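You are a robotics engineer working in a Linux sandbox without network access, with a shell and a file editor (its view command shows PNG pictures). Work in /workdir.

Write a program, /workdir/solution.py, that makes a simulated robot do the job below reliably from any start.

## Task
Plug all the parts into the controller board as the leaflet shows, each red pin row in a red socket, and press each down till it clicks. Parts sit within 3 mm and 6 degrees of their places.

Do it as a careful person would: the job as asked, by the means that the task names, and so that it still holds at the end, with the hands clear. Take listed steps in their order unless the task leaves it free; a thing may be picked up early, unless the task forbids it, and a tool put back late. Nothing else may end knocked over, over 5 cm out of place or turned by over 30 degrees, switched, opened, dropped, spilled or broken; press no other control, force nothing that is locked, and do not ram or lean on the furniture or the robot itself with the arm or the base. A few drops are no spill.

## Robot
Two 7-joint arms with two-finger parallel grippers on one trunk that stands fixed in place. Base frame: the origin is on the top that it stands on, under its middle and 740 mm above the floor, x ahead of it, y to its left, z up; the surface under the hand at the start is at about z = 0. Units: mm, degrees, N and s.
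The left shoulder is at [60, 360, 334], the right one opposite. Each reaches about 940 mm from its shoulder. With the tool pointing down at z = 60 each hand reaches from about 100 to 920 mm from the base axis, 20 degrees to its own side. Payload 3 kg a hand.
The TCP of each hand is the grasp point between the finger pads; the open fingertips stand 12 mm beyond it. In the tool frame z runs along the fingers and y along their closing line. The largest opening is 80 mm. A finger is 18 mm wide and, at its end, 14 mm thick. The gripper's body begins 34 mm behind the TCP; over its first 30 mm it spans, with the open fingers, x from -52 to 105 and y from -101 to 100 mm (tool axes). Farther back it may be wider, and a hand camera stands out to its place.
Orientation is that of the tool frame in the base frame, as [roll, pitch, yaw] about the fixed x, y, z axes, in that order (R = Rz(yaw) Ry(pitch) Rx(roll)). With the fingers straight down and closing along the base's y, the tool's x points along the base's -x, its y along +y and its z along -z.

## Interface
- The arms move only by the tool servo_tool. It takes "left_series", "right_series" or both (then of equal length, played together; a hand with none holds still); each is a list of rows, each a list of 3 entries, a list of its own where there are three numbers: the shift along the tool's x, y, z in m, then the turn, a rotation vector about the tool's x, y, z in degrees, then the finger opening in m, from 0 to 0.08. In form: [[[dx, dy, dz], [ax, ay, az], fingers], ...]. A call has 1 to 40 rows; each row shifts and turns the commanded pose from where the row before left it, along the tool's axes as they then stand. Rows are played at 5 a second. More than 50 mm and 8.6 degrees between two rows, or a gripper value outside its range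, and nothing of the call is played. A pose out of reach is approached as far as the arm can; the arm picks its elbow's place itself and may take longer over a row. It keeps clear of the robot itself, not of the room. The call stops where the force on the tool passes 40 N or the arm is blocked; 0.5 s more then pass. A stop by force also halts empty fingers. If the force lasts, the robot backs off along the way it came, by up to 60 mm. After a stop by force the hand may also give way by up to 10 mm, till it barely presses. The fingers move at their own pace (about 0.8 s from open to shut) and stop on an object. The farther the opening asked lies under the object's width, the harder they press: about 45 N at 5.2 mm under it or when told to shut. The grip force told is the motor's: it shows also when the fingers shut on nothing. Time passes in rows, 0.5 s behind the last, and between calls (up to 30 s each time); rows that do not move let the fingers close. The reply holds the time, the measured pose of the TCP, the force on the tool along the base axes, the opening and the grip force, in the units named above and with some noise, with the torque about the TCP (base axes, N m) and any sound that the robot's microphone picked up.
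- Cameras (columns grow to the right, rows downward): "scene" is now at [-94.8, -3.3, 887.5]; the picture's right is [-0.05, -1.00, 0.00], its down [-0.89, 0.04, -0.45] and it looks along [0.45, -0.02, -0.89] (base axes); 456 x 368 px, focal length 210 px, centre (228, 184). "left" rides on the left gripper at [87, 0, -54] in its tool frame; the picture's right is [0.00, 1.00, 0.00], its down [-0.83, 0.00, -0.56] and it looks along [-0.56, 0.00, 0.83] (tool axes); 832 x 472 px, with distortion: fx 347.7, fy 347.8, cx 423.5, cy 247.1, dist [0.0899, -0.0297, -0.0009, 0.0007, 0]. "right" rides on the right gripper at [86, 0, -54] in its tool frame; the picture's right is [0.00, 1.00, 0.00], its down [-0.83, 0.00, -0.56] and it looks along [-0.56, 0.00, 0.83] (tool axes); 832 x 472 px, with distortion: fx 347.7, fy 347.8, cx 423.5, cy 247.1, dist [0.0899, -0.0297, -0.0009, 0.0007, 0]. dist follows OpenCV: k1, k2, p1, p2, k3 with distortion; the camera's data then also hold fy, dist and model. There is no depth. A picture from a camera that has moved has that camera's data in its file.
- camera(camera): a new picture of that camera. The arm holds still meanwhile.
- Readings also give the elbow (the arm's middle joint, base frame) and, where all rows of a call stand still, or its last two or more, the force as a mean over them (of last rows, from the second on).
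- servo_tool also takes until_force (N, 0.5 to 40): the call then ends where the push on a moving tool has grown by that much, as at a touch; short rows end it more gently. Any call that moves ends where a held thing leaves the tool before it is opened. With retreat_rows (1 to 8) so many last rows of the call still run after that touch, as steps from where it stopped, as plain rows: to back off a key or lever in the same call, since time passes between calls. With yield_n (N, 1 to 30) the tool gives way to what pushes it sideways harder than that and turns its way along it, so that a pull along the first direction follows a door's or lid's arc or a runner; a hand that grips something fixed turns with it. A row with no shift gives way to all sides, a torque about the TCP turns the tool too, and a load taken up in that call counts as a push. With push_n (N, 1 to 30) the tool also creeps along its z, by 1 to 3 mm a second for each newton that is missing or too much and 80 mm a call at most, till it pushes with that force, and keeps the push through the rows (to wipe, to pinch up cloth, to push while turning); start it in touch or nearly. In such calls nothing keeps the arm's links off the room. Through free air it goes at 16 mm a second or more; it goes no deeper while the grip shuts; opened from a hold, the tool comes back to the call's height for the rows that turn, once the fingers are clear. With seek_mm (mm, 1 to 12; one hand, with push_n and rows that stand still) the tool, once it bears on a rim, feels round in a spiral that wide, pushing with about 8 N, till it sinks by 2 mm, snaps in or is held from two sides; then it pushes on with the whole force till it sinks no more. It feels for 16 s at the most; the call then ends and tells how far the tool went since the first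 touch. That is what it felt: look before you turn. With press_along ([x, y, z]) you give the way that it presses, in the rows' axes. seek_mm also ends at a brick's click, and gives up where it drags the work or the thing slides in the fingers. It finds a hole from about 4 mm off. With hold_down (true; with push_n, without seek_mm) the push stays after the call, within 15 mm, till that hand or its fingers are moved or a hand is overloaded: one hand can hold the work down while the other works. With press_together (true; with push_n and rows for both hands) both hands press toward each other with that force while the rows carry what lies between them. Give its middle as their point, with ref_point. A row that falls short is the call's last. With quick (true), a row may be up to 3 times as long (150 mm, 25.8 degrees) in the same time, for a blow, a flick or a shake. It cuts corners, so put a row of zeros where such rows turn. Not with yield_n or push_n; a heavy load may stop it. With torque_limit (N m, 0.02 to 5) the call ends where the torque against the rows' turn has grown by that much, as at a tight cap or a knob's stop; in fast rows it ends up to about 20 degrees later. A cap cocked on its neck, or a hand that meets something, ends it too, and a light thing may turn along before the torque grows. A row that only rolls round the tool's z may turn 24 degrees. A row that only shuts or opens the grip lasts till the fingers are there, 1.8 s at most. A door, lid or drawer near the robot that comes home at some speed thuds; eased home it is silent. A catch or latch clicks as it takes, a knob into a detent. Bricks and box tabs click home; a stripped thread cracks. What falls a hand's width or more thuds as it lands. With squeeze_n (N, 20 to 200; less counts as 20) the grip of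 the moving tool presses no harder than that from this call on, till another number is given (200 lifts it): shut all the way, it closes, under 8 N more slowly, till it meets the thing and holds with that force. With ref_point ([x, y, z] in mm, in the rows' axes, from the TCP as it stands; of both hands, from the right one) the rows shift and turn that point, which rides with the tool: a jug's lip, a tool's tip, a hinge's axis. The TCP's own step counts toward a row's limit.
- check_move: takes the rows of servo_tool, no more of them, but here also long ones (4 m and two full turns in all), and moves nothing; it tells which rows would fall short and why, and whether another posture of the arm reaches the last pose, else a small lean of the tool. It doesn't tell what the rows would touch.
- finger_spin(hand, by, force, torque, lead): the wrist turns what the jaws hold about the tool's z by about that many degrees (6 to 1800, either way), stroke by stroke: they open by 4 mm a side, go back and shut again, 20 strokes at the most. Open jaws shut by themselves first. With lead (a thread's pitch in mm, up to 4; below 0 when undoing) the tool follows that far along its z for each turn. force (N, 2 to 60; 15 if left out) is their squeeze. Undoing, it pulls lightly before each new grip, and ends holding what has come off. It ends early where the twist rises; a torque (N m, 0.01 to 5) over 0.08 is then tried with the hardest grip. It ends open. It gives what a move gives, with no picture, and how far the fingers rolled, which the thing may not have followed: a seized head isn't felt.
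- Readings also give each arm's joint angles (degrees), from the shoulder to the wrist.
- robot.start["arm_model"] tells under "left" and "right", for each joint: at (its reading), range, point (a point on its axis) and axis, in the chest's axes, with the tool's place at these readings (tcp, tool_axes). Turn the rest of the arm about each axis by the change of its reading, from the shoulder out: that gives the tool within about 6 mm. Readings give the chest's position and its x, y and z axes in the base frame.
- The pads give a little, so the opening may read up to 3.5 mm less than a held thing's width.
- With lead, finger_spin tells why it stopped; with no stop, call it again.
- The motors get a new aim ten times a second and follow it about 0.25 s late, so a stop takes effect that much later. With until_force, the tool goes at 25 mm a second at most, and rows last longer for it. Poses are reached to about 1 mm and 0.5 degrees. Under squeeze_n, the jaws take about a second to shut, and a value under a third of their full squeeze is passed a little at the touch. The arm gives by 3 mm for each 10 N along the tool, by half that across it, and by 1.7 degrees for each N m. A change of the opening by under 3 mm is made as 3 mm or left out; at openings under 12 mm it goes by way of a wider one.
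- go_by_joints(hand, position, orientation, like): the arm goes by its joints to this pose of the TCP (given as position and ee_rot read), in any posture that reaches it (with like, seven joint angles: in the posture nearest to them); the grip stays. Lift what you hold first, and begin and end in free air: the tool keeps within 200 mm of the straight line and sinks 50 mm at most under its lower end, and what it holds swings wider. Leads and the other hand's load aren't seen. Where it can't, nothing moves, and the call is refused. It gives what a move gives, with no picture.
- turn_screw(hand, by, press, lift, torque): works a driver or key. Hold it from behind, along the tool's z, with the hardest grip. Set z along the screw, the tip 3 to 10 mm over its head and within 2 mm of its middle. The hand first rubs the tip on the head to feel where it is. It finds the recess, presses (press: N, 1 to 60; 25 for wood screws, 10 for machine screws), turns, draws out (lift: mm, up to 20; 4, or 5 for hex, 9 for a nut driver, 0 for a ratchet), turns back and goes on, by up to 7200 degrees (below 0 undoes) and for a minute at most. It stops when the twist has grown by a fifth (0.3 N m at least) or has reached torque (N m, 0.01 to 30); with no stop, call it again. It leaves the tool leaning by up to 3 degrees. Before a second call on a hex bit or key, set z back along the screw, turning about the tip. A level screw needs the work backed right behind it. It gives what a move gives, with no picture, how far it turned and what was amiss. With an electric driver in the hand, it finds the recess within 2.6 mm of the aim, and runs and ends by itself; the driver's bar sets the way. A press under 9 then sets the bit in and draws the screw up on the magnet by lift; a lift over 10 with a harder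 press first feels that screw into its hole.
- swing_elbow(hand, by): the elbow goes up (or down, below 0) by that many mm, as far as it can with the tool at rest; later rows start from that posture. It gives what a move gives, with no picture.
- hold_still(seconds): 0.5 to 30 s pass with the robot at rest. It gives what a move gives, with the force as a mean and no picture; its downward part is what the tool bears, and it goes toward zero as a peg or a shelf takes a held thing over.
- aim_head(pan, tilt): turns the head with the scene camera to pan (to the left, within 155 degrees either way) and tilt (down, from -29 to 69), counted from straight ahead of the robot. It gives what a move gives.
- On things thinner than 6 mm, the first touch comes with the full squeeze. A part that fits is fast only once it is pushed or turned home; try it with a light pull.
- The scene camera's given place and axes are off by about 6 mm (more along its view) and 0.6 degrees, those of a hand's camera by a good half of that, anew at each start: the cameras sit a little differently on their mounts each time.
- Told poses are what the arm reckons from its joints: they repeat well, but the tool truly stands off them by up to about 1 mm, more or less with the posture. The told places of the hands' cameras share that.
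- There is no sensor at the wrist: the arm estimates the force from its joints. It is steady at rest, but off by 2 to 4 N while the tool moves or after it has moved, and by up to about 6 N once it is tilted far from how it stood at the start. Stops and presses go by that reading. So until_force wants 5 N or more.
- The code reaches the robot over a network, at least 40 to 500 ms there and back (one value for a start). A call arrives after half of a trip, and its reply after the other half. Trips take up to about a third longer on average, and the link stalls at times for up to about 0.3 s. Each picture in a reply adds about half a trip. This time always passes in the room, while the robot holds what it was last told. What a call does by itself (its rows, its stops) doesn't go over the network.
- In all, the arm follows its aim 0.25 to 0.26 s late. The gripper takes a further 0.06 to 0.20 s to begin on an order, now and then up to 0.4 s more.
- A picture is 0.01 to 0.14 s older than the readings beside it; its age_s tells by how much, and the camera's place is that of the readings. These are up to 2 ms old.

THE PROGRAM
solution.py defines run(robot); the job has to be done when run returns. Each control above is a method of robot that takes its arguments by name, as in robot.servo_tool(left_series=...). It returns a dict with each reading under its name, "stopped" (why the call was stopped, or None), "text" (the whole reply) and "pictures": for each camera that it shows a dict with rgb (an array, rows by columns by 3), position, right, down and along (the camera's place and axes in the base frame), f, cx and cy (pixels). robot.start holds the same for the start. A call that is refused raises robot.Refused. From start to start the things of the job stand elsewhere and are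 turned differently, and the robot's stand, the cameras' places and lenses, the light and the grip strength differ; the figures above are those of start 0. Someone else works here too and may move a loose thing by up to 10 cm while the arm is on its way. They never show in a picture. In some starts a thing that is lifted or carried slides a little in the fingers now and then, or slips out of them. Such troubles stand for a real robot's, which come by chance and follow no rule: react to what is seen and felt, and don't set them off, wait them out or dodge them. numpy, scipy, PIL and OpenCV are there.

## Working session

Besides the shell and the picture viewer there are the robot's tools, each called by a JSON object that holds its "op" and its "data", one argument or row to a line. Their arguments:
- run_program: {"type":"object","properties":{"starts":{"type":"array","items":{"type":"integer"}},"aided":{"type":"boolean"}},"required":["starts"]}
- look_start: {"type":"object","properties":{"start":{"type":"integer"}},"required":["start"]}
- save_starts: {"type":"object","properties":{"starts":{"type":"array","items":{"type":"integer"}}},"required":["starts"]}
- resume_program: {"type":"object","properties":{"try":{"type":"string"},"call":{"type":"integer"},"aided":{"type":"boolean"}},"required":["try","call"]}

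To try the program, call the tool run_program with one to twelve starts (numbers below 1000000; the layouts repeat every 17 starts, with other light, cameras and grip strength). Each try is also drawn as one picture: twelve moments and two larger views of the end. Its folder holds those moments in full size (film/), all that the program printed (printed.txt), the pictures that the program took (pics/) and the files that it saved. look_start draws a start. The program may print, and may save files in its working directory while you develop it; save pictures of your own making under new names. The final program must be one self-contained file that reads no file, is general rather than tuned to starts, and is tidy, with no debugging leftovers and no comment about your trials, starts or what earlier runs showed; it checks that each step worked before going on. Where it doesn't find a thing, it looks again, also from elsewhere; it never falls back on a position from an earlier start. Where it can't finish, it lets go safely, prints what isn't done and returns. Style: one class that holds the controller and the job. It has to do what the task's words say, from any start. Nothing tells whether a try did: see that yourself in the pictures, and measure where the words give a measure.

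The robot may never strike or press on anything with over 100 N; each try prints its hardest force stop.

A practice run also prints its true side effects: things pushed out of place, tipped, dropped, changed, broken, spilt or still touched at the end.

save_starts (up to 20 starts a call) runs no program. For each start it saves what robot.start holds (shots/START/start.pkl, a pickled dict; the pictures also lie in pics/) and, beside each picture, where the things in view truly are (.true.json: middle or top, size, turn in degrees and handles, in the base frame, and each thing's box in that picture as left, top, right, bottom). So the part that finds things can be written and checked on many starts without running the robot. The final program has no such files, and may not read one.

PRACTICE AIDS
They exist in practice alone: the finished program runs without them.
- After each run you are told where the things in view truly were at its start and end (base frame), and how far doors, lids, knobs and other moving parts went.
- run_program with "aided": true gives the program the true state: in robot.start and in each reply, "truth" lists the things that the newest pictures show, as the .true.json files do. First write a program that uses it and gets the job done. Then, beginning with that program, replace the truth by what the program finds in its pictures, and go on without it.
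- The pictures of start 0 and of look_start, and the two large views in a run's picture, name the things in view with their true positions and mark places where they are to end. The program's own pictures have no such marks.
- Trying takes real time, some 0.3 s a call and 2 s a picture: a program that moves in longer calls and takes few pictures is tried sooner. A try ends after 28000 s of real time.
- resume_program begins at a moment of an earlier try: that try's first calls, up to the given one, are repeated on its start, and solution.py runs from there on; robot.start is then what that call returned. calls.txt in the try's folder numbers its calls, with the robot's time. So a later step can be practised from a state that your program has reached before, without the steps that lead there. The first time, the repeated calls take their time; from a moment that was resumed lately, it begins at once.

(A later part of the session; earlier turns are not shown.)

```bash
cd /workdir && cat src/a_head.py src/e_grips.py src/i_handle.py
```

```text
"""Plugs the parts of a controller kit into its board, in the order of the leaflet.

The hand cameras find the board and the parts by drawing box models of them into the pictures.
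Each part is picked up as it lies, passed to the other hand if it has to be turned, lined up with
its socket by sight and pressed down until it clicks. Lengths are in mm and angles in degrees.
"""
import re
from contextlib import suppress
from functools import cache

import cv2
import numpy as np
from scipy.ndimage import gaussian_filter
from scipy.optimize import least_squares
from scipy.sparse.csgraph import dijkstra
from scipy.spatial import ConvexHull
from scipy.spatial.transform import Rotation


class Record:
    """A bundle of named values."""

    def __init__(self, **values):
        vars(self).update(values)


class Setback(Exception):
    """A step did not work out."""


def in_lots(function, rows, size):
    """A function of many rows, worked out lot by lot to spare memory."""
    return np.concatenate([function(lot) for lot in np.array_split(rows, len(rows) // size + 1)])


def need(condition, trouble):
    if not condition:
        raise Setback(trouble)
# ---------------------------------------------------------------------------------------------
# Choosing grips. Seven numbers make a grip: which pair of the part's faces, the angle of approach,
# the fingertips' place on the face, the air on each side of it, and two angles of skew.
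# ---------------------------------------------------------------------------------------------
HOPELESS = 11.0
GRIP_STEPS = np.array([0, 12, 2.5, 2.5, 1.5, 6, 6])


def faces(kind):
    """The pairs of opposite faces that the fingers can close on, from either side."""
    if kind.faces is None:
        spots, found = np.arange(80)[:, None] * [0.7548777, 0.5698403] % 1 * 2 - 1, []
        core = box(kind.shape.middle * UP, [*2 * kind.hull[:, 4, :2].min(0), kind.shape.size[2]])
        for axis, solid in enumerate([kind.hull[:kind.solid]] * 2 + [np.array([core] * kind.solid)]):
            half, across = solid[:, 4, axis], np.delete(np.eye(3), axis, 0)
            points = (solid[:, 3:4] + spots @ across * solid[:, 4:]).reshape(-1, 3)
            for k in np.nonzero((half < 35) & [(np.abs(half[:k] - half[k]) > 0.6).all() for k in range(len(half))])[0]:
                areas = 4 * solid[:, 4].prod(1) / half * (np.abs(half - half[k]) < 0.6)
                wider = np.array([placed(shift(z=1000 * (h < half[k] + 0.6)), b[None])[0] for h, b in zip(half, solid)])
                for y in (np.eye(3)[axis], -np.eye(3)[axis]):
                    frame = pose(np.stack([np.cross(y, -across[1]), y, -across[1]], -1), solid[k, 3])
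                    found.append((frame, 2 * half[k], np.abs(across @ solid[k, 4]), points,
                                  np.repeat(areas / len(spots), len(spots)), wider, axis == 2 and kind.pins))
        kind.faces = [np.array(column) for column in zip(*found)]
    return kind.faces


def crowding(gaps):
    """What it costs to leave only such gaps (mm)."""
    return 2 * np.logaddexp(0, (1.5 - gaps) / 0.35) + 0.8 * np.exp(-np.maximum(gaps, 0) / 3)


def swept(width, opening):
    """The room that a hand takes as it comes in open and then shuts."""
    coming = hand_boxes(opening)
    return np.concatenate([coming[..., :6, :, :], placed(shift(z=-17), coming[..., :2, :, :]),
                           hand_boxes(width)[..., :4, :, :], swollen(coming[..., 6:, :, :], 1)], -3)


def grips_of(kind, numbers):
    """Grips (n, 7) as poses of the tool in the part's frame, with a cost for how poorly they hold."""
    frame, width, _, points, areas, wider, on_pins = (column[numbers[:, 0].astype(int)] for column in faces(kind))
    _, lean, across, along, air, skew_x, skew_z = numbers.T
    reach = shift(across, 0, along) @ pose(turn("y", lean)) @ shift(z=-TIP)
    skew = shift(z=TIP) @ pose(turn("x", skew_x) @ turn("z", skew_z)) @ shift(z=-TIP)
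    grips = Record(tool=frame @ reach, coming=frame @ reach @ skew,
                   width=width, opening=np.clip(width + 2 * air, 15, 80),
                   rough=2.5 * on_pins + (np.hypot(skew_x, skew_z) / 14) ** 2)
    x, _, z = np.moveaxis(carry(inverse(grips.tool), points), -1, 0)
    slant = (width / 2 * np.sin(np.radians(np.abs(skew_x))))[:, None]
    touch = areas * np.clip((np.minimum(9 - np.abs(x), 8.75 - slant - np.abs(z - 3.25)) - 0.6) / 1.6, 0, 1) + 1e-5
    mean = lambda values: (values * touch).sum(1) / touch.sum(1)
    grips.touch = np.einsum("np,npk->nk", touch, points) / touch.sum(1, keepdims=True)
    spreads = np.array([mean(z * z) - mean(z) ** 2, mean(x * x) - mean(x) ** 2]) + 0.15
    grips.wobble = 1 / spreads.sum(0)
    upset = np.radians([skew_x, skew_z]) / np.arctan2(np.sqrt(12 * spreads), width)
    grips.boxes = swept(width, grips.opening)
    grips.cost = (8 / touch.sum(1) + 1.5 * grips.wobble + grips.rough / 3 + (air / 16) ** 2 + 2 * (upset ** 2).sum(0)
                  + crowding(box_gaps(placed(grips.tool, grips.boxes[:, 8:10]), wider, 6).min(1))
                  + crowding(box_gaps(placed(grips.coming, np.delete(grips.boxes, np.s_[8:12], 1)),
                                      kind.hull, 6).min(1) - 1))
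    return grips


def some_of(grips, index):
    return Record(**{name: np.asarray(values)[index] for name, values in vars(grips).items()})


def bundled(grips):
    return Record(**{name: np.array([vars(grip)[name] for grip in grips]) for name in vars(grips[0])})


def hindrance(tools, grips, cost, obstacles):
    """A cost plus that of the obstacles round the tools. Callers raise these a little, as floors may be close."""
    hopeful = cost + grips.cost < 3 * HOPELESS
    boxes = placed(tools[hopeful], grips.boxes[hopeful])
    cost[hopeful] += crowding(box_gaps(boxes, obstacles, 7).min(-1))
    return cost + 1000 * ~hopeful


def firm(grips):
    """The cost of grips for anything more than putting a part somewhere else."""
    return grips.rough + grips.rough ** 3


def picking(T, obstacles, columns):
    """The cost of grips for lifting a part that lies at T, with the wrist well away from the arms' columns."""
    def cost(grips):
        tools = shift(z=2) @ T @ grips.coming
        room = np.linalg.norm(carry(tools, [-210 * UP])[..., :2] - columns, axis=-1).min(1)
        strain = (angle(tools[:, :3, 2], -UP) / 36) ** 4 + (np.maximum(240 - room, 0) / 45) ** 2
        return hindrance(tools, grips, strain, obstacles)
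    return cost


def seating(seats, obstacles):
    """The cost of grips for pressing a part into the best of its seats."""
    def cost(grips):
        tilt, lever = angle(grips.tool[:, :3, 2], -UP), np.linalg.norm(grips.touch[:, :2], axis=1)
        strain = ((tilt / 22) ** 2 + (tilt / 28) ** 4 + (lever / 6) ** 2 + 4 * grips.wobble + 2 * (grips.width < 6)
                  + firm(grips))
        return np.min([hindrance(seat @ grips.tool, grips, strain.copy(), obstacles)
                       for seat in shift(z=1.4) @ seats], 0)
    return cost


def passing(first, second):
    """The cost of having both grips on a part at once."""
    return crowding(box_gaps(placed(first.tool, first.boxes), placed(second.tool, second.boxes), 8).min(-1) - 0.8)


def own_cost(kind, numbers, costs):
    grips = grips_of(kind, numbers)
    return grips, grips.cost + sum(cost(grips) for cost in costs)


def fair_grips(kind, costs, random):
    """A few hundred grips of all sorts that the list of costs allows."""
    face = random.integers(len(faces(kind)[0]), size=4000)
    place = random.uniform(-1, 1, (len(face), 2)) * np.minimum(faces(kind)[2][face] + 4, (14, 99))
    skews = random.uniform(-1, 1, (len(face), 2)) * (15, 45) * (random.random((len(face), 1)) < 0.4)
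    air = random.uniform(3, 6, len(face)) + np.abs(skews[:, 1]) / 10
    numbers = np.column_stack([face, random.uniform(-180, 180, len(face)), place, air, skews])
    for k in range(12):
        cost = own_cost(kind, numbers, costs)[1]
        numbers, cost = numbers[np.argsort(cost)], np.sort(cost)
        keep = cost < max(cost[0] + 4, cost[40])
        if k > 1 and (cost[0] < 5 or cost[0] > 100 or k == 11):
            return random.permutation(numbers[keep])[:500] if cost[0] < 1.5 * HOPELESS else None
        for f in np.unique(numbers[:, 0]):
            keep[np.nonzero((numbers[:, 0] == f) & (cost < cost[0] + 100))[0][:8]] = True
        numbers = random.permutation(numbers[keep])[:500]
        steps = random.normal(size=(1500, 7)) * GRIP_STEPS * 1.3 * (random.random((1500, 7)) < 0.4)
        numbers = np.vstack([numbers, random.choice(numbers, len(steps)) + steps])


def plan_grips(kind, demands, random, held=None):
    """Chains of grips, each passed on to the next and each judged by its list of costs; the best come first."""
    def chain_cost(chains):
        grips, costs = zip(*(own_cost(kind, chains[:, k], costs) for k, costs in enumerate(demands)))
        links = [held] * (held is not None) + list(grips)
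        return sum(costs) + sum(passing(a, b) for a, b in zip(links, links[1:]))

    columns = [fair_grips(kind, costs, random) for costs in demands]
    if any(column is None for column in columns):
        return []
    chains = np.stack([random.choice(column, 1500 * len(demands)) for column in columns], 1)
    chains = chains[np.argsort(chain_cost(chains))]
    styles = np.unique(np.round(chains[..., :2] / [1, 90]).reshape(len(chains), -1), axis=0, return_index=True)[1]
    chains, rounds = chains[np.sort(styles)[:30]], 8 + 6 * len(demands)
    for k in range(rounds):
        steps = random.normal(size=(len(chains), 20) + chains.shape[1:]) * GRIP_STEPS * 0.13 ** (k / rounds)
        trials = chains[:, None] + steps * (random.random(steps.shape) < 0.5 / len(demands) ** 0.7)
        trials[:, 0], trials[:, 1::2, :, 5:] = chains, chains[:, None, :, 5:] * 0.7
        costs = chain_cost(trials.reshape((-1,) + chains.shape[1:])).reshape(trials.shape[:2])
        order = np.argsort(costs.min(1))[:max(28 - 2 * k, 12)]
        chains, costs = trials[order, costs.argmin(1)[order]], costs.min(1)[order]
    return [Record(cost=cost, grips=[some_of(grips_of(kind, chain), k) for k in range(len(chain))])
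            for chain, cost in zip(chains, costs) if cost < HOPELESS]
    # ----- picking up, passing on and putting down -----

    def obstacles(self, spot, without):
        boxes = np.vstack([self.scenery(without), self.barred])
        return boxes[point_gaps(spot[None], boxes)[0] < 150]

    def seat_cost(self, part, seats):
        return seating(seats, self.obstacles(seats[0, :3, 3], part))

    def seat_stances(self, hand, step, grips, part):
        """For grips that carry their parts to a step's seats: the postures over those, and the costs."""
        seats = self.seats(step)
        tools = (seats[:, None] @ grips.tool).reshape(-1, 4, 4)
        q, cost = self.stances(hand, shift(z=45) @ tools, tools, hand_boxes(grips.opening.max()))
        strain = np.array([self.seat_cost(part, seat[None])(grips) for seat in seats])
        return q.reshape(len(seats), -1, 7), 0.25 * cost.reshape(len(seats), -1) + strain - strain.min(0), strain

    def choose_grip(self, part, step):
        """The hand, the grip and the posture to begin with, by the easiest way from here into the socket."""
        columns = np.array([arm.shoulder[:2] for arm in self.arms.values()])
        pick, offers = picking(part.pose, self.obstacles(part.pose[:3, 3], part), columns), []
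        plans = [([[pick]], 12)]
        if step:
            put = self.seat_cost(part, self.seats(step))
            plans = [([[pick, put]], 0), ([[pick, firm], [put]], 1.5), ([[pick, firm], [firm], [put]], 4), *plans]
        for demands, trouble in plans:
            if offers and min(offer[0] for offer in offers) < trouble + 4.5:
                break
            chains = plan_grips(part.kind, demands, self.random)
            for hand in HANDS if chains else ():
                first, last = (bundled([chain.grips[k] for chain in chains]) for k in (0, -1))
                tools = part.pose @ first.coming
                q, cost = self.stances(hand, tools @ shift(z=-50), tools, hand_boxes(first.opening.max()))
                cost = 0.25 * cost + [trouble + chain.cost for chain in chains]
                if demands != [[pick]]:
                    cost += self.seat_stances(hand if len(demands) % 2 else OTHER[hand], step, last, part)[1].min(0)
                cost += self.random.exponential(0.7 * part.tries, len(cost))
                if np.isfinite(cost.min()):
                    offers.append((cost.min(), hand, some_of(first, cost.argmin()), q[cost.argmin()]))
        return min(offers, key=lambda offer: offer[0])[1:] if offers else None

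    def reach(self, hand, goal, floor=None):
        """Feel the open fingers' way to a pose. If a floor lies just under it, find that by touch first."""
        self.glide(hand, goal @ shift(z=(inverse(goal) @ self.tool(hand))[2, 3]))
        if self.glide(hand, goal @ shift(z=-4), pace=5, until_force=9):
            free = self.glide(hand, goal if floor is None else shift(z=-floor - 1.5) @ goal, pace=1.5, until_force=6)
            above = self.tool(hand)[2, 3] - goal[2, 3]
            if floor is not None and above < 2.5:
                goal = goal if free else shift(z=above + max(floor, 0.3)) @ goal
                self.glide(hand, goal)
        return goal if apart(self.tool(hand), goal)[0] < 2.5 else None

    def back_off(self, hand, mm=45):
        return self.glide(hand, self.tool(hand) @ shift(z=-mm), pace=5, until_force=15)

    def grasp(self, hand, part, grip, goal):
        """Shut the fingers that have come to the goal; if they hold no such part, draw back and give up."""
        if goal is not None:
            self.fingers(hand, 0)
        if goal is None or self.width(hand) < 2 or (abs(self.width(hand) + 1 - grip.width) > 3 and grip.rough < 1.5):
            self.fingers(hand, grip.opening)
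            self.back_off(hand)
            raise Setback("the fingers do not get hold of it")
        short = (inverse(self.tool(hand)) @ goal)[:3, 3] * [1, 0, 1]
        part.grip, part.hold, part.pose = shift(*short) @ inverse(grip.tool), grip, None
        self.held[hand] = part

    def pull_free(self, hand):
        """Raise a hand's part by about a pin's length, rocking it if it sticks; tells whether it has come."""
        start = self.tool(hand)
        for rock in np.tile([[1.5, 0], [0, 1.5]], (10, 1)):
            if self.glide(hand, shift(z=7) @ start, pace=1.5, until_force=10) or self.width(hand) < 2:
                return True
            pulled = shift(z=self.tool(hand)[2, 3] + 3.5 - start[2, 3]) @ start
            self.glide(hand, pulled @ shift(*rock), pulled @ shift(*-rock), pulled, pace=1.5, rest=1)
            if self.tool(hand)[2, 3] > start[2, 3] + 6:
                return True
            self.glide(hand, self.tool(hand))
        return False

    def lift(self, hand):
        """Lift a hand's part clear. If it sticks, or if the board comes along with it, leave it where it was."""
        part, start = self.held[hand], self.tool(hand)
        free, spot = self.pull_free(hand), carry(start @ part.grip, np.zeros(3))
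        if free and self.over_board(start @ part.grip):
            board = self.track_board(self.look(hand), spot, 3, (0, self.tool(hand)[2, 3] - start[2, 3]))
            free = carry(board @ inverse(self.board), spot)[2] < spot[2] + 3
            self.move_board(board if free else self.board)
        if not (free and self.pull_free(hand)):
            self.glide(hand, start, pace=1.5, until_force=12)
            self.let_go(hand)
            part.fast, part.pressed = self.over_board(part.pose), False
            raise Setback("it sticks fast")
        part.fast = part.pressed = False
        self.glide(hand, shift(z=45) @ self.aim[hand], pace=15)
        need(self.width(hand) > 2, "it slips out of the fingers")

    def pick_up(self, part, step):
        """Take a loose part; returns the hand that has it, or None if the fingers have no room round it."""
        choice = self.choose_grip(part, step)
        part.tries += 1
        if choice is None:
            return None
        hand, grip, q = choice
        self.fingers(hand, grip.opening)
        need(self.travel(hand, q), "the arm finds no way to it")
        found = self.measure(part, [self.look(hand)], part.pose, ((1.5, 1.5, 0.6), 1.5), ((3, 3, 0.8), (2, 2, 6)))
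        off, turned = apart(found.pose, part.pose)
        need(credible(found) and off < 5 and turned < 10, "it has been moved")
        part.pose, part.lead = found.pose, found.lead
        goal = part.pose @ grip.coming
        tips = corners(placed(goal, hand_boxes(grip.opening)[:2])).reshape(-1, 3)
        floor = (tips[:, 2] - floor_heights(tips[:, :2], self.ground())).min()
        self.grasp(hand, part, grip, self.reach(hand, goal, floor if abs(floor) < 2 else None))
        self.lift(hand)
        return hand

    def side_view(self, hand):
        """The other camera's picture, if it can be had, of the far side of a hand's part."""
        part, tool = self.held[hand], self.tool(hand)
        heading = np.degrees(np.arctan2(tool[1, 0], tool[0, 0]))
        view = self.look_at(OTHER[hand], middle_of(part.kind, tool @ part.grip), 185, heading, 25, 100)
        self.travel(OTHER[hand], self.rest_posture(OTHER[hand]), other_stays=True)
        return [view] if view else []

    def examine(self, hand, views, fresh=False):
        """Measure how a part sits in the fingers; between the pads it mostly slides and swivels."""
        need(self.width(hand) > 2, "it slips out of the fingers")
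        part, tool = self.held[hand], self.tool(hand)
        doubt = ((1.2, 0.4, 1), (1.5, 4, 2)) if fresh else ((0.7, 0.4, 0.5), (1, 1.2, 1))
        expected, doubt, slip = tool @ part.grip, (*doubt, tool[:3, :3]), ((3, 1, 3), (5, 12, 4), tool[:3, :3])
        slides = tool @ pose(np.eye(3), grid(np.arange(-4.5, 5, 1.5), [0], np.arange(-3, 4, 1.5))) @ part.grip
        found = self.measure(part, views, expected, doubt, slip, guesses=slides if views[1:] else ())
        if len(views) == 1 and (found.share < 0.25 or apart(found.pose, expected)[0] > 1.1 + 0.4 * fresh):
            side = self.side_view(hand)
            found = self.measure(part, views + side, expected, doubt, slip, 1.04 if side else 1.25, slides)
        if found.share < 0.25:
            middles = [middle_of(part.kind, expected), carry(tool, 10 * UP)]
            elsewhere = max(search_free(part.kind, found.patches, middles), key=lambda one: one.edges)
            found = elsewhere if elsewhere.edges > 1.3 * found.edges + 2 else found
        need(credible(found), "it cannot be made out in the fingers")
        part.grip, part.lead = inverse(tool) @ found.pose, found.lead
        part.hold.tool = inverse(part.grip)

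    def meeting(self, giver, grip):
        """Postures in which one hand holds its part out and the other stands before it, or None."""
        taker, scenery = OTHER[giver], self.scenery()
        tools = {giver: self.held[giver].hold.tool, taker: grip.tool}
        askew = sum(angle(TURNS @ tools[hand][:3, 2], np.array([0.15, -SIDE[hand], -0.9])) ** 2 for hand in HANDS)
        foam = min(carry(self.mat, grid((-220, 220), [0], [0]))[:, 1], key=abs)
        places = grid((330, 410), (0, foam), (140, 220, 300))
        P = pose(TURNS[np.argsort(askew)[:30], None], places).reshape(-1, 4, 4)
        give, cost = self.postures(giver, P @ tools[giver], self.load(giver), scenery, 15)
        take, more = self.postures(taker, P @ grip.tool @ shift(z=-50), hand_boxes(grip.opening), scenery, 15)
        cost += more + P[:, 2, 3] / 60 + 1.5 * (P[:, 1, 3] == 0)
        for k in np.argsort(cost)[:min(15, np.isfinite(cost).sum())]:
            coming = follow(self.arms[taker], take[k], P[k] @ grip.tool)
            leaving = follow(self.arms[giver], give[k], P[k] @ tools[giver] @ shift(z=-50))
            if (coming is not None and leaving is not None
                    and self.room(taker, take[k:k + 1], hand_boxes(grip.opening), scenery, give[k])[0] > 8
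                    and self.room(taker, coming[-1:], PALM[-1:], scenery, give[k])[0] > 5
                    and self.room(giver, leaving[-1:], PALM, scenery)[0] > 8):
                return cost[k], give[k], take[k]
        return None

    def choose_meeting(self, giver, step):
        """The other hand's grip and both postures for passing a part on, on the easiest way to its socket."""
        part, offers = self.held[giver], []
        put = self.seat_cost(part, self.seats(step))
        for demands, hand, trouble in (([[put]], OTHER[giver], 0), ([[firm], [put]], giver, 2.5)):
            if offers and min(offer[0] for offer in offers) < trouble + 5:
                break
            chains = plan_grips(part.kind, demands, self.random, part.hold)
            if chains:
                cost = self.seat_stances(hand, step, bundled([chain.grips[-1] for chain in chains]), part)[1].min(0)
                cost += [trouble + chain.cost for chain in chains]
                for k in np.argsort(cost)[:min(4, np.isfinite(cost).sum())]:
                    meeting = self.meeting(giver, chains[k].grips[0])
                    offers += [(cost[k] + 0.15 * meeting[0], chains[k].grips[0], *meeting[1:])] if meeting else []
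        need(offers, "the other hand cannot take it over")
        return min(offers, key=lambda offer: offer[0])[1:]

    def hand_over(self, giver, step):
        """Pass a part to the other hand for a better grip; returns the hand that has it in the end."""
        part, taker = self.held[giver], OTHER[giver]
        grip, give, take = self.choose_meeting(giver, step)
        self.fingers(taker, grip.opening)
        need(self.travel(giver, give) and self.travel(taker, take, other_stays=True), "the hands do not meet")
        view, planned = self.look(taker), part.hold.tool
        self.examine(giver, [self.look(giver), view])
        if apart(planned, part.hold.tool)[1] > 20 or passing(part.hold, grip) > 5:
            return giver
        found = self.measure(part, [view], self.tool(giver) @ part.grip, (0.8, 0.3))
        opening = part.hold.opening
        self.grasp(taker, part, grip, self.reach(taker, found.pose @ grip.tool))
        self.held[giver] = None
        self.fingers(giver, opening)
        self.back_off(giver, 50)
        self.examine(taker, [self.look(taker), self.look(giver)], fresh=True)
        return taker

    def let_go(self, hand):
        part, self.held[hand] = self.held[hand], None
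        part.pose = self.tool(hand) @ part.grip
        self.fingers(hand, max(part.hold.opening, self.width(hand) + 5))
        self.back_off(hand)

    def put_down(self, hand):
        """Lay a hand's part on a free, level spot within easy reach."""
        spots = carry(self.mat, grid(range(-420, 421, 20), range(-80, 81, 20), [0]))
        floors = floor_heights(spots[:, None, :2] + grid((-35, 0, 35), (-35, 0, 35)), self.ground())
        spots[:, 2] = floors.max(1)
        others = np.vstack([self.barred, self.scenery()[len(self.ground()):]])
        cost = (np.linalg.norm(spots - self.tool(hand)[:3, 3], axis=1) / 80 + np.abs(spots[:, 1]) / 200
                + np.maximum(350 - spots[:, 0], 0) / 25 + np.maximum(55 - point_gaps(spots, others).min(1), 0) / 4
                + 99 * ((np.ptp(floors, axis=1) > 1) | (spots[:, 2] > FOAM + 1)))
        best, rot = np.argsort(cost)[:36:2], turn("z", np.arange(0, 360, 45)) @ DOWN
        depth = corners(self.load(hand))[..., 2].max()
        tools = pose(rot, spots[best, None] + depth * UP).reshape(-1, 4, 4)
        q, effort = self.stances(hand, shift(z=50) @ tools, tools, self.load(hand))
        for k in np.argsort(effort + 2 * np.repeat(cost[best], len(rot)))[:min(8, np.isfinite(effort).sum())]:
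            if self.travel(hand, q[k]):
                self.glide(hand, shift(z=6) @ tools[k], pace=5, until_force=9)
                break
        self.glide(hand, shift(z=-self.tool(hand)[2, 3]) @ self.aim[hand], pace=2, until_force=6)
        self.let_go(hand)

    def empty_hands(self):
        """Put down what is held, and look for what has been lost."""
        for hand, part in self.held.items():
            if part is None:
                continue
            self.glide(hand, shift(z=max(100 - self.tool(hand)[2, 3], 0)) @ self.aim[hand], pace=5, rest=4,
                       until_force=10)
            if self.width(hand) > 2:
                self.put_down(hand)
            else:
                self.held[hand] = None
                self.fingers(hand, 80)
                self.forget(part, self.tool(hand)[:3, 3])
```

```bash
cd /workdir && cat src/g_look.py src/h_stock.py
```

```text
    # ----- looking -----

    def ground(self, without=None):
        """The boxes that a loose part can lie on."""
        return np.vstack([placed(self.mat, np.vstack([TABLE.boxes, TRAY.boxes])), placed(self.board, BOARD_HULL),
                          *[placed(part.pose, part.kind.hull) for part in self.lying(without) if part.step]])

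    def lying(self, *without):
        """The parts that are in no hand."""
        return [part for part in self.parts if part.pose is not None and part not in without]

    def plugged(self):
        return [part for part in self.parts if part.step]

    def loose(self, without=None):
        return [part for part in self.lying(without) if part.step is None]

    def over_board(self, T):
        return (np.abs((inverse(self.board) @ T)[:2, 3]) < BOARD.size[:2] / 2 + 5).all()

    def seats(self, step):
        """The poses in which a step's part sits in the board."""
        kind, x, y = step
        return self.board @ shift(x, y, SEAT) @ kind.twins[:1 if kind is KNOB else 2]

    def move_board(self, T):
        """Take a new pose for the board and for the parts in it."""
        for part in self.plugged():
            part.pose = T @ inverse(self.board) @ part.pose
        self.board = T

    def scenery(self, without=None):
        """The boxes that the arms have to keep off."""
        if self.mat is None:
            return UNKNOWN_ROOM
        return np.vstack([self.ground(without), placed(self.mat, FENCES), placed(self.leaflet, LEAFLET),
                          self.clutter, *[placed(part.pose, part.kind.hull) for part in self.loose(without)]])

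    def around(self, *without, board=True):
        """What is known to be in the pictures, as one shape."""
        things = [(self.mat, TABLE), (self.mat, TRAY),
                  (np.eye(4), shaped(np.vstack([placed(self.leaflet, swollen(LEAFLET, 3)), self.clutter])))]
        things += [(part.pose, shaped(swollen(part.kind.hull, 1))) for part in self.lying(*without)]
        things += [(self.tool(hand) @ part.grip, shaped(swollen(part.kind.hull, 1)))
                   for hand, part in self.held.items() if part not in (None, *without)]
        return joined(*things, *[(self.board, BOARD)] * board)

    def look(self, hand):
        """A picture from a hand's camera, with the parts of the robot that may hide things in it."""
        self.glide(hand, rest=1)
        picture = self.listen(self.robot.camera(camera=hand))["pictures"][hand]
        other, tool = OTHER[hand], self.tool(hand)
        balls = arm_shape(self.arms[other], self.joints(other)[None])[1][0]
        robot = np.vstack([placed(tool, swollen(hand_boxes(self.width(hand) + 2.5)[:6], 1)),
                           placed(self.tool(other), swollen(hand_boxes(self.width(other) + 2.5), 1.5)),
                           [box(ball, [1.8 * radius] * 3) for ball, radius in zip(balls, ARM_RADII)],
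                           swollen(self.stand, 6)])
        return Record(lens=self.lens[hand], image=picture["rgb"].astype(np.float32) / 255, hand=hand,
                      pose=tool @ self.mount[hand], robot=shaped(robot))

    def look_from(self, hands, target, ways, costs):
        """A picture of a point, or None, by the cheapest of the ways: heading, downward pitch, roll, distance."""
        rot = turn("z", ways[:, 0]) @ turn("y", np.minimum(ways[:, 1], 90) - 90) @ LOOKING_DOWN @ turn("z", ways[:, 2])
        cameras, offers = pose(rot, target - rot[..., 2] * ways[:, 3:]), []
        for hand in hands:
            busy = self.held[OTHER[hand]] is not None
            q, cost = self.postures(hand, cameras @ inverse(self.mount[hand]), self.load(hand), self.scenery(), 12,
                                    self.joints(OTHER[hand]) if busy else None)
            offers += [(cost[k] + costs[k], hand, q[k], busy) for k in np.argsort(cost + costs)[:2]]
        for cost, hand, q, busy in sorted(offers, key=lambda offer: offer[0]):
            if cost < 25 and self.travel(hand, q, other_stays=busy):
                return self.look(hand)
        return None

    def look_at(self, hand, target, distance, heading, pitch, leeway=20):
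        """Take the camera to where it looks at a point along about this heading and downward pitch."""
        ways = grid(np.arange(-leeway, leeway + 1, 20), (0, 10, 20), (-30, 0, 30), (0, 25, 60))
        return self.look_from([hand], target, ways + [heading, pitch, 0, distance],
                              np.abs(ways) @ [0.6 / leeway ** 0.7, 0.12, 0.05, 0.1])

    def close_views(self, spot):
        """Two pictures of a spot from different sides."""
        ways = grid(np.arange(0, 360, 40) + self.random.uniform(0, 40), (58, 76), range(0, 360, 45), (170, 240))
        costs, views = (ways[:, 1] - 58) / 15 + (ways[:, 3] - 170) / 15, []
        for _ in range(2):
            view = self.look_from(HANDS, spot, ways, costs)
            if view:
                views.append(view)
                along = (turn("z", ways[:, 0]) @ turn("y", ways[:, 1]))[..., 0]
                costs = costs + np.maximum(42 - angle(along, view.pose[:3, 2]), 0) / 4
        return views

    # ----- getting to know the work place -----

    def find_kit(self, views):
        """Find the mat with the board on it, and the leaflet behind it, in pictures from high up."""
        shape = joined((np.eye(4), TRAY), (np.eye(4), shaped(BOARD.boxes[:2], BOARD.colour[:2])))
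        patches = [whole_picture(view, TABLE) for view in views]
        places = grid(range(180, 600, 30), range(-360, 361, 30), range(-170, 0, 10))
        T = pose(turn("z", places[:, 2]), places * [1, 1, 0])
        T = climb(shape, patches, T[np.argsort(-rate(shape, patches, T, 12))[:6]], (15, 15, 0), (0, 0, 4),
                  (8, 8, 4, 4, 2, 2, 2))[0]
        if judge(shape, patches, T).mean < 0.8:
            return False
        self.mat = T
        self.move_board(T)
        self.find_leaflet(views)
        return True

    def find_leaflet(self, views):
        """Find the line behind the mat where the bare table ends and the leaflet begins."""
        places = grid(range(-150, 151, 20), range(134, 330, 8), range(-16, 17, 4))
        T = self.mat @ pose(turn("z", places[:, 2]), places * [1, 1, 0])
        patches = [whole_picture(view, joined((self.mat, TABLE), (self.mat, TRAY))) for view in views]
        T = T[np.argsort(-rate(LEAFLET_FOOT, patches, T, 4))[:6]]
        self.leaflet = climb(LEAFLET_FOOT, patches, T, (8, 5, 0), (0, 0, 2), (3, 3, 1.5, 1.5, 1, 1))[0]

    def sight_board(self, view, turns=(0,)):
        """The pose of the bare board as one picture shows it, or None."""
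        patches = cuts([view], corners(placed(self.board, BOARD.boxes)), 20, self.around(board=False))
        found = []
        for T in self.board @ pose(turn("z", np.array(turns))):
            T = climb(BOARD, patches, np.array([T] * 3), (5, 5, 3), (0.2, 0.2, 1), (3, 3, 1.5, 1.5, 0.7, 0.7))[0]
            found.append(judge(BOARD, patches, align(BOARD, patches, T, 50, 50, smears=(2, 2, 1, 1, 0.5, 0.5, 0, 0))))
        found = max(found, key=lambda one: one.score)
        return found.pose if found.mean > 1.2 and found.seen > 0.5 else None

    def sight_pads(self, views, mount, opening):
        """Where the camera sees the point between its hand's open pads, given about how it is mounted."""
        shape, hidden = finger_pads(opening), placed(shift(y=opening / 2), PAD_COVERS)
        hidden = shaped(np.vstack([hidden, placed(HALF_TURNS[1], hidden)]))
        patches = [cut(Record(lens=view.lens, image=view.image, pose=mount, robot=hidden), corners(shape.boxes), 6,
                       NOTHING) for view in views]
        return (inverse(mount) @ align(shape, patches, np.eye(4), 20, 1e-3, smears=(3, 2, 2, 1, 1, 0.5, 0, 0)))[:3, 3]

    def calibrate(self, hand):
        """Learn how a camera truly sits on its hand, from the board and the hand's own pads."""
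        views, cameras, boards = [], [], []
        for heading, pitch in ((0, 75), (-90, 55), (-170, 75), (-45, 65), (45, 70)):
            view = self.look_at(hand, carry(self.board, PCB * UP), 230, heading * SIDE[hand], pitch)
            board = view and self.sight_board(view, (0,) if boards else (0, 180))
            if board is not None:
                self.move_board(upright(board))
                views.append(view)
                cameras.append(view.pose)
                boards.append(inverse(view.pose) @ board @ shift(z=PCB))
            if len(views) == 3:
                break
        else:
            return []
        board_at = lambda x: self.board @ twist([*x[6:9], 0, 0, x[9]])

        def misfit(x, pads):
            error = twist(x[:6])
            off = untwist(inverse(board_at(x) @ shift(z=PCB)) @ np.array(cameras) @ error @ np.array(boards))
            return np.r_[(off / np.repeat([0.5, 0.002], 3)).ravel(), x[:6] / np.repeat([3, 0.006], 3),
                         board_at(x)[2, 3] / 2, carry(self.mount[hand] @ error, pads).ravel() / 0.3]

        x = least_squares(misfit, np.zeros(10), loss="soft_l1", x_scale="jac", args=(np.zeros((0, 3)),)).x
        pads = self.sight_pads(views, self.mount[hand] @ twist(x[:6]), self.width(hand))
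        x = least_squares(misfit, x, loss="soft_l1", x_scale="jac", args=(pads,)).x
        self.move_board(board_at(x))
        for camera in (self.mount[hand], *[view.pose for view in views]):
            camera[:] = camera @ twist(x[:6])
        return views

    def survey(self, hand, places):
        """Pictures straight down on places given in the mat's frame."""
        views = [self.look_at(hand, carry(self.mat, (x, y, MAT)), 280, heading, 85, 40) for x, y, heading in places]
        return [view for view in views if view]

    def get_bearings(self, jitter=0):
        """Find the kit, calibrate the cameras on it, and take pictures of all that lies round it."""
        for hand in HANDS:
            self.asked[hand] = 80
            self.glide(hand, shift(z=max(350 - self.tool(hand)[2, 3], 1)) @ self.tool(hand))
        overviews = []
        for x, y in ((330, 190), (430, 260), (260, 130)):
            overviews += [self.look_at(hand, np.array([x, y * SIDE[hand], 0]), 480, 0, 85) for hand in HANDS]
            if self.find_kit([view for view in overviews if view]):
                break
        else:
            return []
        near, wide, boards = [], [], []
        for hand in HANDS:
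            self.travel(OTHER[hand], self.rest_posture(OTHER[hand]))
            views, side = self.calibrate(hand), SIDE[hand]
            if not views:
                return []
            boards.append(self.board)
            near += views
            places = [(-250 * side, -90, -60 * side), (-230 * side, 90, 0)] + [(-450 * side, 30, 0)] * (jitter > 0)
            wide += self.survey(hand, self.random.normal(places, jitter))
        self.move_board(boards[0] @ twist(untwist(inverse(boards[0]) @ boards[1]) / 2))
        self.mat = self.board @ pose(turn("z", 180 * (self.board[1, 0] * self.mat[1, 0] < 0)))
        patches = [whole_picture(view, shaped(placed(self.board, BOARD.boxes[:2]))) for view in wide]
        self.mat = align(TRAY, patches, self.mat, (20, 20, 0.01), (0.01, 0.01, 10), smears=(2, 1, 1, 0))
        self.find_leaflet(wide)
        return near + wide
    # ----- finding the parts -----

    def missing(self):
        """The kinds of which fewer parts are known than the leaflet asks for, once for each lacking part."""
        return [kind for kind in KINDS for _ in range(sum(step[0] is kind for step in STEPS)
                                                      - sum(part.kind is kind for part in self.parts))]

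    def top_view(self, views):
        """Points a little over the ground, 2 mm apart, and how much each colour stands out there."""
        xs, ys = np.arange(-680, 681, 2), np.arange(-320, 321, 2)
        points = carry(self.mat, grid(xs, ys, [0]))
        on_mat = (np.abs(grid(xs, ys)) < TRAY.size[:2] / 2).all(1)
        floors = np.vstack([placed(self.mat, TRAY.boxes), placed(self.board, swollen(BOARD.boxes[1:2], 3))])
        points[on_mat, 2] = in_lots(lambda lot: floor_heights(lot, floors), points[on_mat, :2], 9000).clip(0)
        points[:, 2] += 7
        total, weights, around = np.zeros((len(COLOUR), len(points)), np.float32), 1e-6, self.around()
        for view in views:
            patch = whole_picture(view, around)
            v, u, seen = sighted(patch, points)
            weight = seen * (200 / np.linalg.norm(points - view.pose[:3, 3], axis=1)).astype(np.float32) ** 2
            total += np.maximum(evidence(patch, range(len(COLOUR)))[:, v, u], 0) * weight
            weights = weights + weight
        taken = np.vstack([swollen(np.vstack([self.stand, self.clutter]), 12), placed(self.leaflet, swollen(LEAFLET, 3))])
        total *= in_lots(lambda lot: point_gaps(lot, taken).min(1), points, 2000) > 2
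        colours = (total / weights).reshape(-1, len(xs), len(ys))
        thick = cv2.morphologyEx(colours.max(0), cv2.MORPH_OPEN, np.ones((3, 3), np.uint8))
        return points.reshape(len(xs), len(ys), 3), np.minimum(colours, thick)

    def note_clutter(self, points, colours):
        """Whatever stands out and is broader than any part is something to keep off."""
        foreign = (blur(colours[COLOUR["foreign"]], 1) > 1.8).astype(np.uint8)
        disc = cv2.getStructuringElement(cv2.MORPH_ELLIPSE, (27, 27))
        broad = cv2.morphologyEx(foreign, cv2.MORPH_OPEN, disc)
        for _ in range(15):
            broad = cv2.dilate(broad, None) & foreign
        cells = points[5::10, 5::10][blur(broad.astype(np.float32), 3)[5::10, 5::10] > 0.3]
        self.clutter = np.array([box((x, y, 20), (26, 26, 40), self.mat[:3, :3]) for x, y, _ in cells]).reshape(-1, 5, 3)

    def patches_at(self, views, spot, kind, without=None, count=3):
        """The clearest few pictures of the place where a part may be."""
        room, around, found = corners(box(spot, [0.8 * np.linalg.norm(kind.shape.size)] * 3)), self.around(without), []
        for view in sorted(views, key=lambda view: np.linalg.norm(view.pose[:3, 3] - spot)):
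            patch = cut(view, room, 3, around) if len(found) < count else None
            if patch and sighted(patch, spot + 4 * UP + grid((-6, 0, 6), (-6, 0, 6), [0]))[2].mean() > 0.6:
                found.append(patch)
        return found

    def likely_spots(self, points, colours, tried):
        """New pairs of a missing kind and a cell where its colours stand out, in or near the mat above all."""
        heats, spots = {}, []
        far = np.maximum(np.abs(carry(inverse(self.mat), points)[..., :2]) - TRAY.size[:2] / 2, 0).max(-1)
        for kind in [kind for kind in KINDS if kind in self.missing()]:
            heat = blur(colours[kind.shape.palette].max(0) + colours[kind.shape.colour[0]], kind.shape.size.max() / 10)
            heat = (heat - 0.4) / (1 + (far / 120) ** 2)
            for other, spot in self.empty + [(other, points[peak]) for other, peak in tried]:
                if other is kind:
                    heat[np.linalg.norm(points[..., :2] - spot[:2], axis=-1) < 10] = 0
            for _ in range(self.missing().count(kind) + 2):
                peak = np.unravel_index(heat.argmax(), heat.shape)
                spots += [(kind, peak)] if heat[peak] > 0 else []
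                heat[np.linalg.norm(points - points[peak], axis=-1) < 0.8 * kind.shape.size.max()] = 0
            heats[kind] = heat
        for _, peak in spots[:] if tried or len(self.missing()) < 6 else ():
            for kind, heat in heats.items():
                spots += [(kind, peak)] if heat[peak] > 0 else []
                heat[np.linalg.norm(points - points[peak], axis=-1) < 12] = 0
        return spots

    def in_socket(self, step, patches):
        """The best fit of a step's part if it stands in its socket, pressed home or not."""
        return max((refine(step[0], patches, shift(z=z) @ self.seats(step)[0], SNUG) for z in (0, step[0].entry - 1)),
                   key=lambda found: found.edges)

    def note_part(self, kind, T):
        """Add a part if one of its kind is missing and no other is in that place."""
        others = np.vstack([NOTHING.boxes, *[placed(part.pose, part.kind.hull) for part in self.lying()]])
        if kind in self.missing() and box_gaps(placed(T, kind.hull), others).min() > -2:
            self.parts.append(Record(kind=kind, pose=alike(kind, T, self.board), lead=0.0, grip=None, hold=None,
                                     step=None, fast=False, pressed=False, tries=0))

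    def take_stock(self, views, first=False):
        """Add the missing parts that the pictures show, the surest first."""
        tried = {}
        if first:
            self.note_clutter(*self.top_view(views))
        for step in [step for step in self.open_steps() if step[0] in self.missing() and not first]:
            patches = self.patches_at(views, middle_of(step[0], self.seats(step)[0]), step[0])
            found = patches and self.in_socket(step, patches)
            if found and found.share > 0.52 and found.mean > -0.3:
                self.note_part(step[0], found.pose)
        for least, spill in ((22, 0.35), (14, 0.7), (9, 1.5)):
            if not self.missing():
                return
            points, colours = self.top_view(views)
            for kind, peak in self.likely_spots(points, colours, tried):
                patches = self.patches_at(views, points[peak], kind)
                tried[kind, peak] = patches and search(kind, patches, points[peak], self.ground())
            offers = [(kind, found) for (kind, _), found in tried.items() if found]
            for kind, found in sorted(offers, key=lambda offer: -offer[1].edges - offer[1].score / 60):
                if found.edges > least and found.spill < min(spill, found.mean + 0.4):
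                    self.note_part(kind, found.pose)

    def forget(self, part, spot):
        """Give up where a part was thought to be, and look for it round that spot."""
        covered = [other for other in self.loose() if np.linalg.norm(other.pose[:2, 3] - spot[:2]) < 50]
        self.parts = [other for other in self.parts if other is not part and other not in covered]
        hand, (x, y, _) = HANDS[int(spot[1] < 0)], carry(inverse(self.mat), spot)
        self.take_stock(self.survey(hand, [(x + 45 * way, y.clip(-110, 90), 40 * (way - SIDE[hand])) for way in (-1, 1)]))

    def inspect(self, part):
        """Measure a loose part from close by; tells whether it is where it was thought to be."""
        kind, spot = part.kind, middle_of(part.kind, part.pose)
        patches = self.patches_at(self.close_views(spot), spot, kind, part)
        found = patches and search(kind, patches, spot, self.ground(), [part.pose])
        if not (found and found.edges > 10.5 and found.share > 0.2 and found.mean > found.spill - 0.9):
            self.empty += [(kind, spot)] * (part.tries == 0)
            self.forget(part, spot)
            return False
        part.pose, part.lead = grounded(kind, alike(kind, found.pose, part.pose), self.ground()), found.lead
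        for step in self.open_steps():
            if step[0] is kind and apart(self.seats(step)[0], found.pose)[0] < kind.entry + 3:
                standing = self.in_socket(step, patches)
                part.pose = standing.pose if 1.25 * standing.edges > found.edges else part.pose
        return True

    def start_afresh(self):
        """Look the whole work place over again, from other places, for all parts that are not plugged in."""
        views = self.get_bearings(jitter=25)
        if views:
            self.parts = self.plugged()
            self.take_stock(views)

    def locate(self, kind):
        """A loose part of a kind, measured just now; one that lies on the board comes first."""
        self.empty = []
        for attempt in range(4):
            if not any(part.kind is kind for part in self.loose()) or (kind in self.missing() and not attempt):
                self.start_afresh()
            parts = sorted([part for part in self.loose() if part.kind is kind],
                           key=lambda part: part.tries - 5 * self.over_board(part.pose))
            if parts and self.inspect(parts[0]):
                return parts[0]
        raise Setback("it is nowhere to be seen")

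    def measure(self, part, views, T, doubt, slip=None, better=1.04, guesses=()):
        """Fit a part that should be at T. It may also have slipped, if that explains the pictures so much better."""
        kind = part.kind
        patches = cuts(views, corners(placed(T, kind.hull)), 14, self.around(part))
        need(patches, "it is out of sight")
        found = refine(kind, patches, T, doubt, part.lead)
        if slip:
            starts = climb(kind.shape, patches, np.array([T] * 4), *slip[:2], (1, 0.7, 0.5, 0.3), *slip[2:])
            guesses = np.array(sorted(guesses, key=lambda guess: -edge_match(kind.shape, patches, guess)[0]))
            starts = [*distinct(kind, np.array([T, *starts]), 1.5, 5, 3), *distinct(kind, guesses, 2, 5, 2)]
            slipped = max((refine(kind, patches, start, slip, part.lead, T) for start in starts),
                          key=lambda one: one.edges)
            found = right_way_up(kind, patches, slipped if slipped.edges > better * found.edges + 0.2 else found)
        found.pose, found.patches = alike(kind, found.pose, T), patches
        return found

    def board_patches(self, view, spot, *without):
        window = box([*spot[:2], SEAT - 6], (110, 100, 12), self.board[:3, :3])
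        patches = cuts([view], corners(window), 0, self.around(*without, board=False))
        need(patches, "the board is out of sight")
        return patches

    def track_board(self, view, spot, reach, rises=(0,)):
        """The pose of the board with all that is in it, if it may have slid so far and risen by such heights."""
        patches, slides = self.board_patches(view, spot, *self.plugged()), np.arange(-reach, reach + 1, 1.5)
        shape = joined((np.eye(4), SOCKETS), *[(inverse(self.board) @ part.pose, part.kind.shape)
                                               for part in self.plugged()])
        match, found = lambda T: edge_match(shape, patches, T)[0], []
        for rise in rises:
            T = max(pose(np.eye(3), grid(slides, slides, [rise])) @ self.board, key=match)
            doubt = (5, 3) if rise else ((4, 4, 0.1), (0.05, 0.05, 1))
            found.append(align(shape, patches, T, *doubt, smears=(3, 3, 2, 2, 1, 1, 0.5)))
        return max(found, key=match)

    def sight_sockets(self, view, spot):
        """Correct the board's pose by the bare sockets round a spot; the worse they fit, the wider the search."""
        before, found = self.board, []
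        for reach, rises, enough, far in ((0, (), 0.55, 1), (3, (0,), 0.24, 4.5), (6, (-5, 0, 5), 0.22, 15)):
            self.move_board(self.track_board(view, spot, reach, rises) if reach else before)
            patches = self.board_patches(view, spot)
            T = align(SOCKETS, patches, self.board, (2, 2, 0.8), (0.3, 0.3, 1), smears=(2, 1, 0.5, 0, 0))
            found.append((edge_match(SOCKETS, patches, T)[1], T))
            share, T = max(found, key=lambda one: one[0])
            if share > enough and np.linalg.norm(carry(T @ inverse(before), spot) - spot) < far:
                return self.move_board(T)
            self.move_board(before)
        raise Setback("the board is not where it was")
```

```bash
cd /workdir && cat lg.sh; cat e9.py; ./lg.sh 021_start71 770 870 | cut -c1-170 | head -60
```

```text
#!/bin/bash
# lg.sh RUN a b
awk -v a=$2 -v b=$3 '$1>=a && $1<=b' runs/$1/dbg.txt | sed 's/the force on the tool changed by as much as was asked; the c/F/; s/  */ /g; s/stepper driver/drv/; s/servo_tool/st/' | cut -c1-170
# practice of recoveries: lets go of the later parts on their way
LIMIT,GIVEUP=2700,6
class Dev(Assembler):
    def fit(s,step):
        if s.reading['time']>LIMIT or time.process_time()>950: raise TimeoutError('dev limit')
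        s.robot.note('FIT',STEPS.index(step),step[0].name)
        s.robot.count[step]=s.robot.count.get(step,0)+1
        return Assembler.fit(s,step)
    def open_steps(s): return [x for x in Assembler.open_steps(s) if s.robot.count.get(x,0)<GIVEUP]
    def drop(s,hand,step):
        R=s.robot; d=R.rnd.normal(0,16,2); s.glide(hand,shift(*d,R.rnd.uniform(5,50))@s.aim[hand],until_force=9); R.note('DROPTEST',step[0].name,s.tool(hand)[:3,3].round())
        s.fingers(hand,min(80,s.width(hand)+12)); s.glide(hand,rest=3); s.glide(hand,shift(z=30)@s.aim[hand]); s.fingers(hand,0)
        raise Setback('dev drop')
    def plug_in(s,hand,step):
        if s.robot.plan.get(step)==1: s.robot.plan[step]=0; s.drop(hand,step)
        return Assembler.plug_in(s,hand,step)
    def push_in(s,hand,step,twin,goal,leeway):
        if s.robot.plan.get(step)==2: s.robot.plan[step]=0; s.drop(hand,step)
        return Assembler.push_in(s,hand,step,twin,goal,leeway)
def run(robot):
    R=Recorder(robot); R.count={}; R.rnd=np.random.default_rng(int(robot.start['pictures']['left']['rgb'].astype(int).sum())); R.plan={x:R.rnd.choice(3,p=(.4,.2,.4)) for x in STEPS[7:]}; s=Dev(R)
    try: s.finish(s.assemble())
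    except Exception: traceback.print_exc(file=R.dbg); R.dbg.flush(); print(traceback.format_exc()[-100:])
    print(round(s.reading['time']),s.clicks,round(time.process_time()),[STEPS.index(x) for x in Assembler.open_steps(s)],list(R.count.values()))
 772 1432.7 measure 1 d [-0.0, 0.0, 0.0] 0.3 deg e14.2 sh0.48 m0.0 sp0.0 seen1.07 lead0
 772 1432.7 board [-0.2, -0.3, -0.4] sh0.53
 773 1437.3 DROPTEST blue fuse [ 336. -115. 114.]
 777 1441.7 plug_in SETBACK dev drop
 777 1441.7 fit SETBACK dev drop
 787 1456.5 take_stock [view view] -> None (3.1)
 787 1456.5 forget blue fuse [336.4, -115.2, 143.5] -> None (3.4)
 787 1456.5 FIT 8 blue fuse
 794 1467.5 inspect blue fuse <[336.3, -120.7, 25.9] z[-0.01, -1.0, 0.06] y-84> lead0 True (2)
 794 1467.5 choose_grip blue fuse [blue fuse 50 5] -> None (21.7)
 794 1467.5 fit SETBACK the fingers have no room round it
 794 1467.5 FIT 8 blue fuse
 801 1497.6 inspect blue fuse <[336.5, -120.9, 25.9] z[-0.01, -1.0, 0.06] y-80> lead0 True (2)
 801 1497.6 choose_grip blue fuse [blue fuse 50 5] -> None (18.6)
 801 1497.6 fit SETBACK the fingers have no room round it
 809 1530.0 find_kit [view view] -> True (2.6)
 819 1545.8 calibrate left -> [view view view] (4.2)
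 838 1570.8 calibrate right -> [view view view] (4.4)
 847 1582.8 get_bearings -> [view view view view view view] (17.4)
 847 1582.8 take_stock [view view view view view view] -> None (36.1)
 847 1582.8 start_afresh -> None (53.4)
 847 1582.8 FIT 8 blue fuse
 854 1621.3 inspect blue fuse <[336.4, -120.9, 26.3] z[-0.0, -1.0, 0.05] y-101> lead0 True (2)
 854 1621.3 choose_grip blue fuse [blue fuse 50 5] -> None (19.4)
 854 1621.3 fit SETBACK the fingers have no room round it
 854 1621.3 FIT 8 blue fuse
 860 1647.4 inspect blue fuse <[336.3, -120.8, 26.2] z[-0.01, -1.0, 0.06] y-81> lead0 True (2)
 860 1647.4 choose_grip blue fuse [blue fuse 50 5] -> None (22.8)
 860 1647.4 fit SETBACK the fingers have no room round it
 860 1647.4 FIT 8 blue fuse
 867 1679.0 inspect blue fuse <[336.5, -120.7, 26.1] z[-0.0, -1.0, 0.05] y-92> lead0 True (3)
 867 1679.0 choose_grip blue fuse [blue fuse 50 5] -> None (34.5)
 867 1679.0 fit SETBACK the fingers have no room round it
 867 1679.0 FIT 9 red fuse
```

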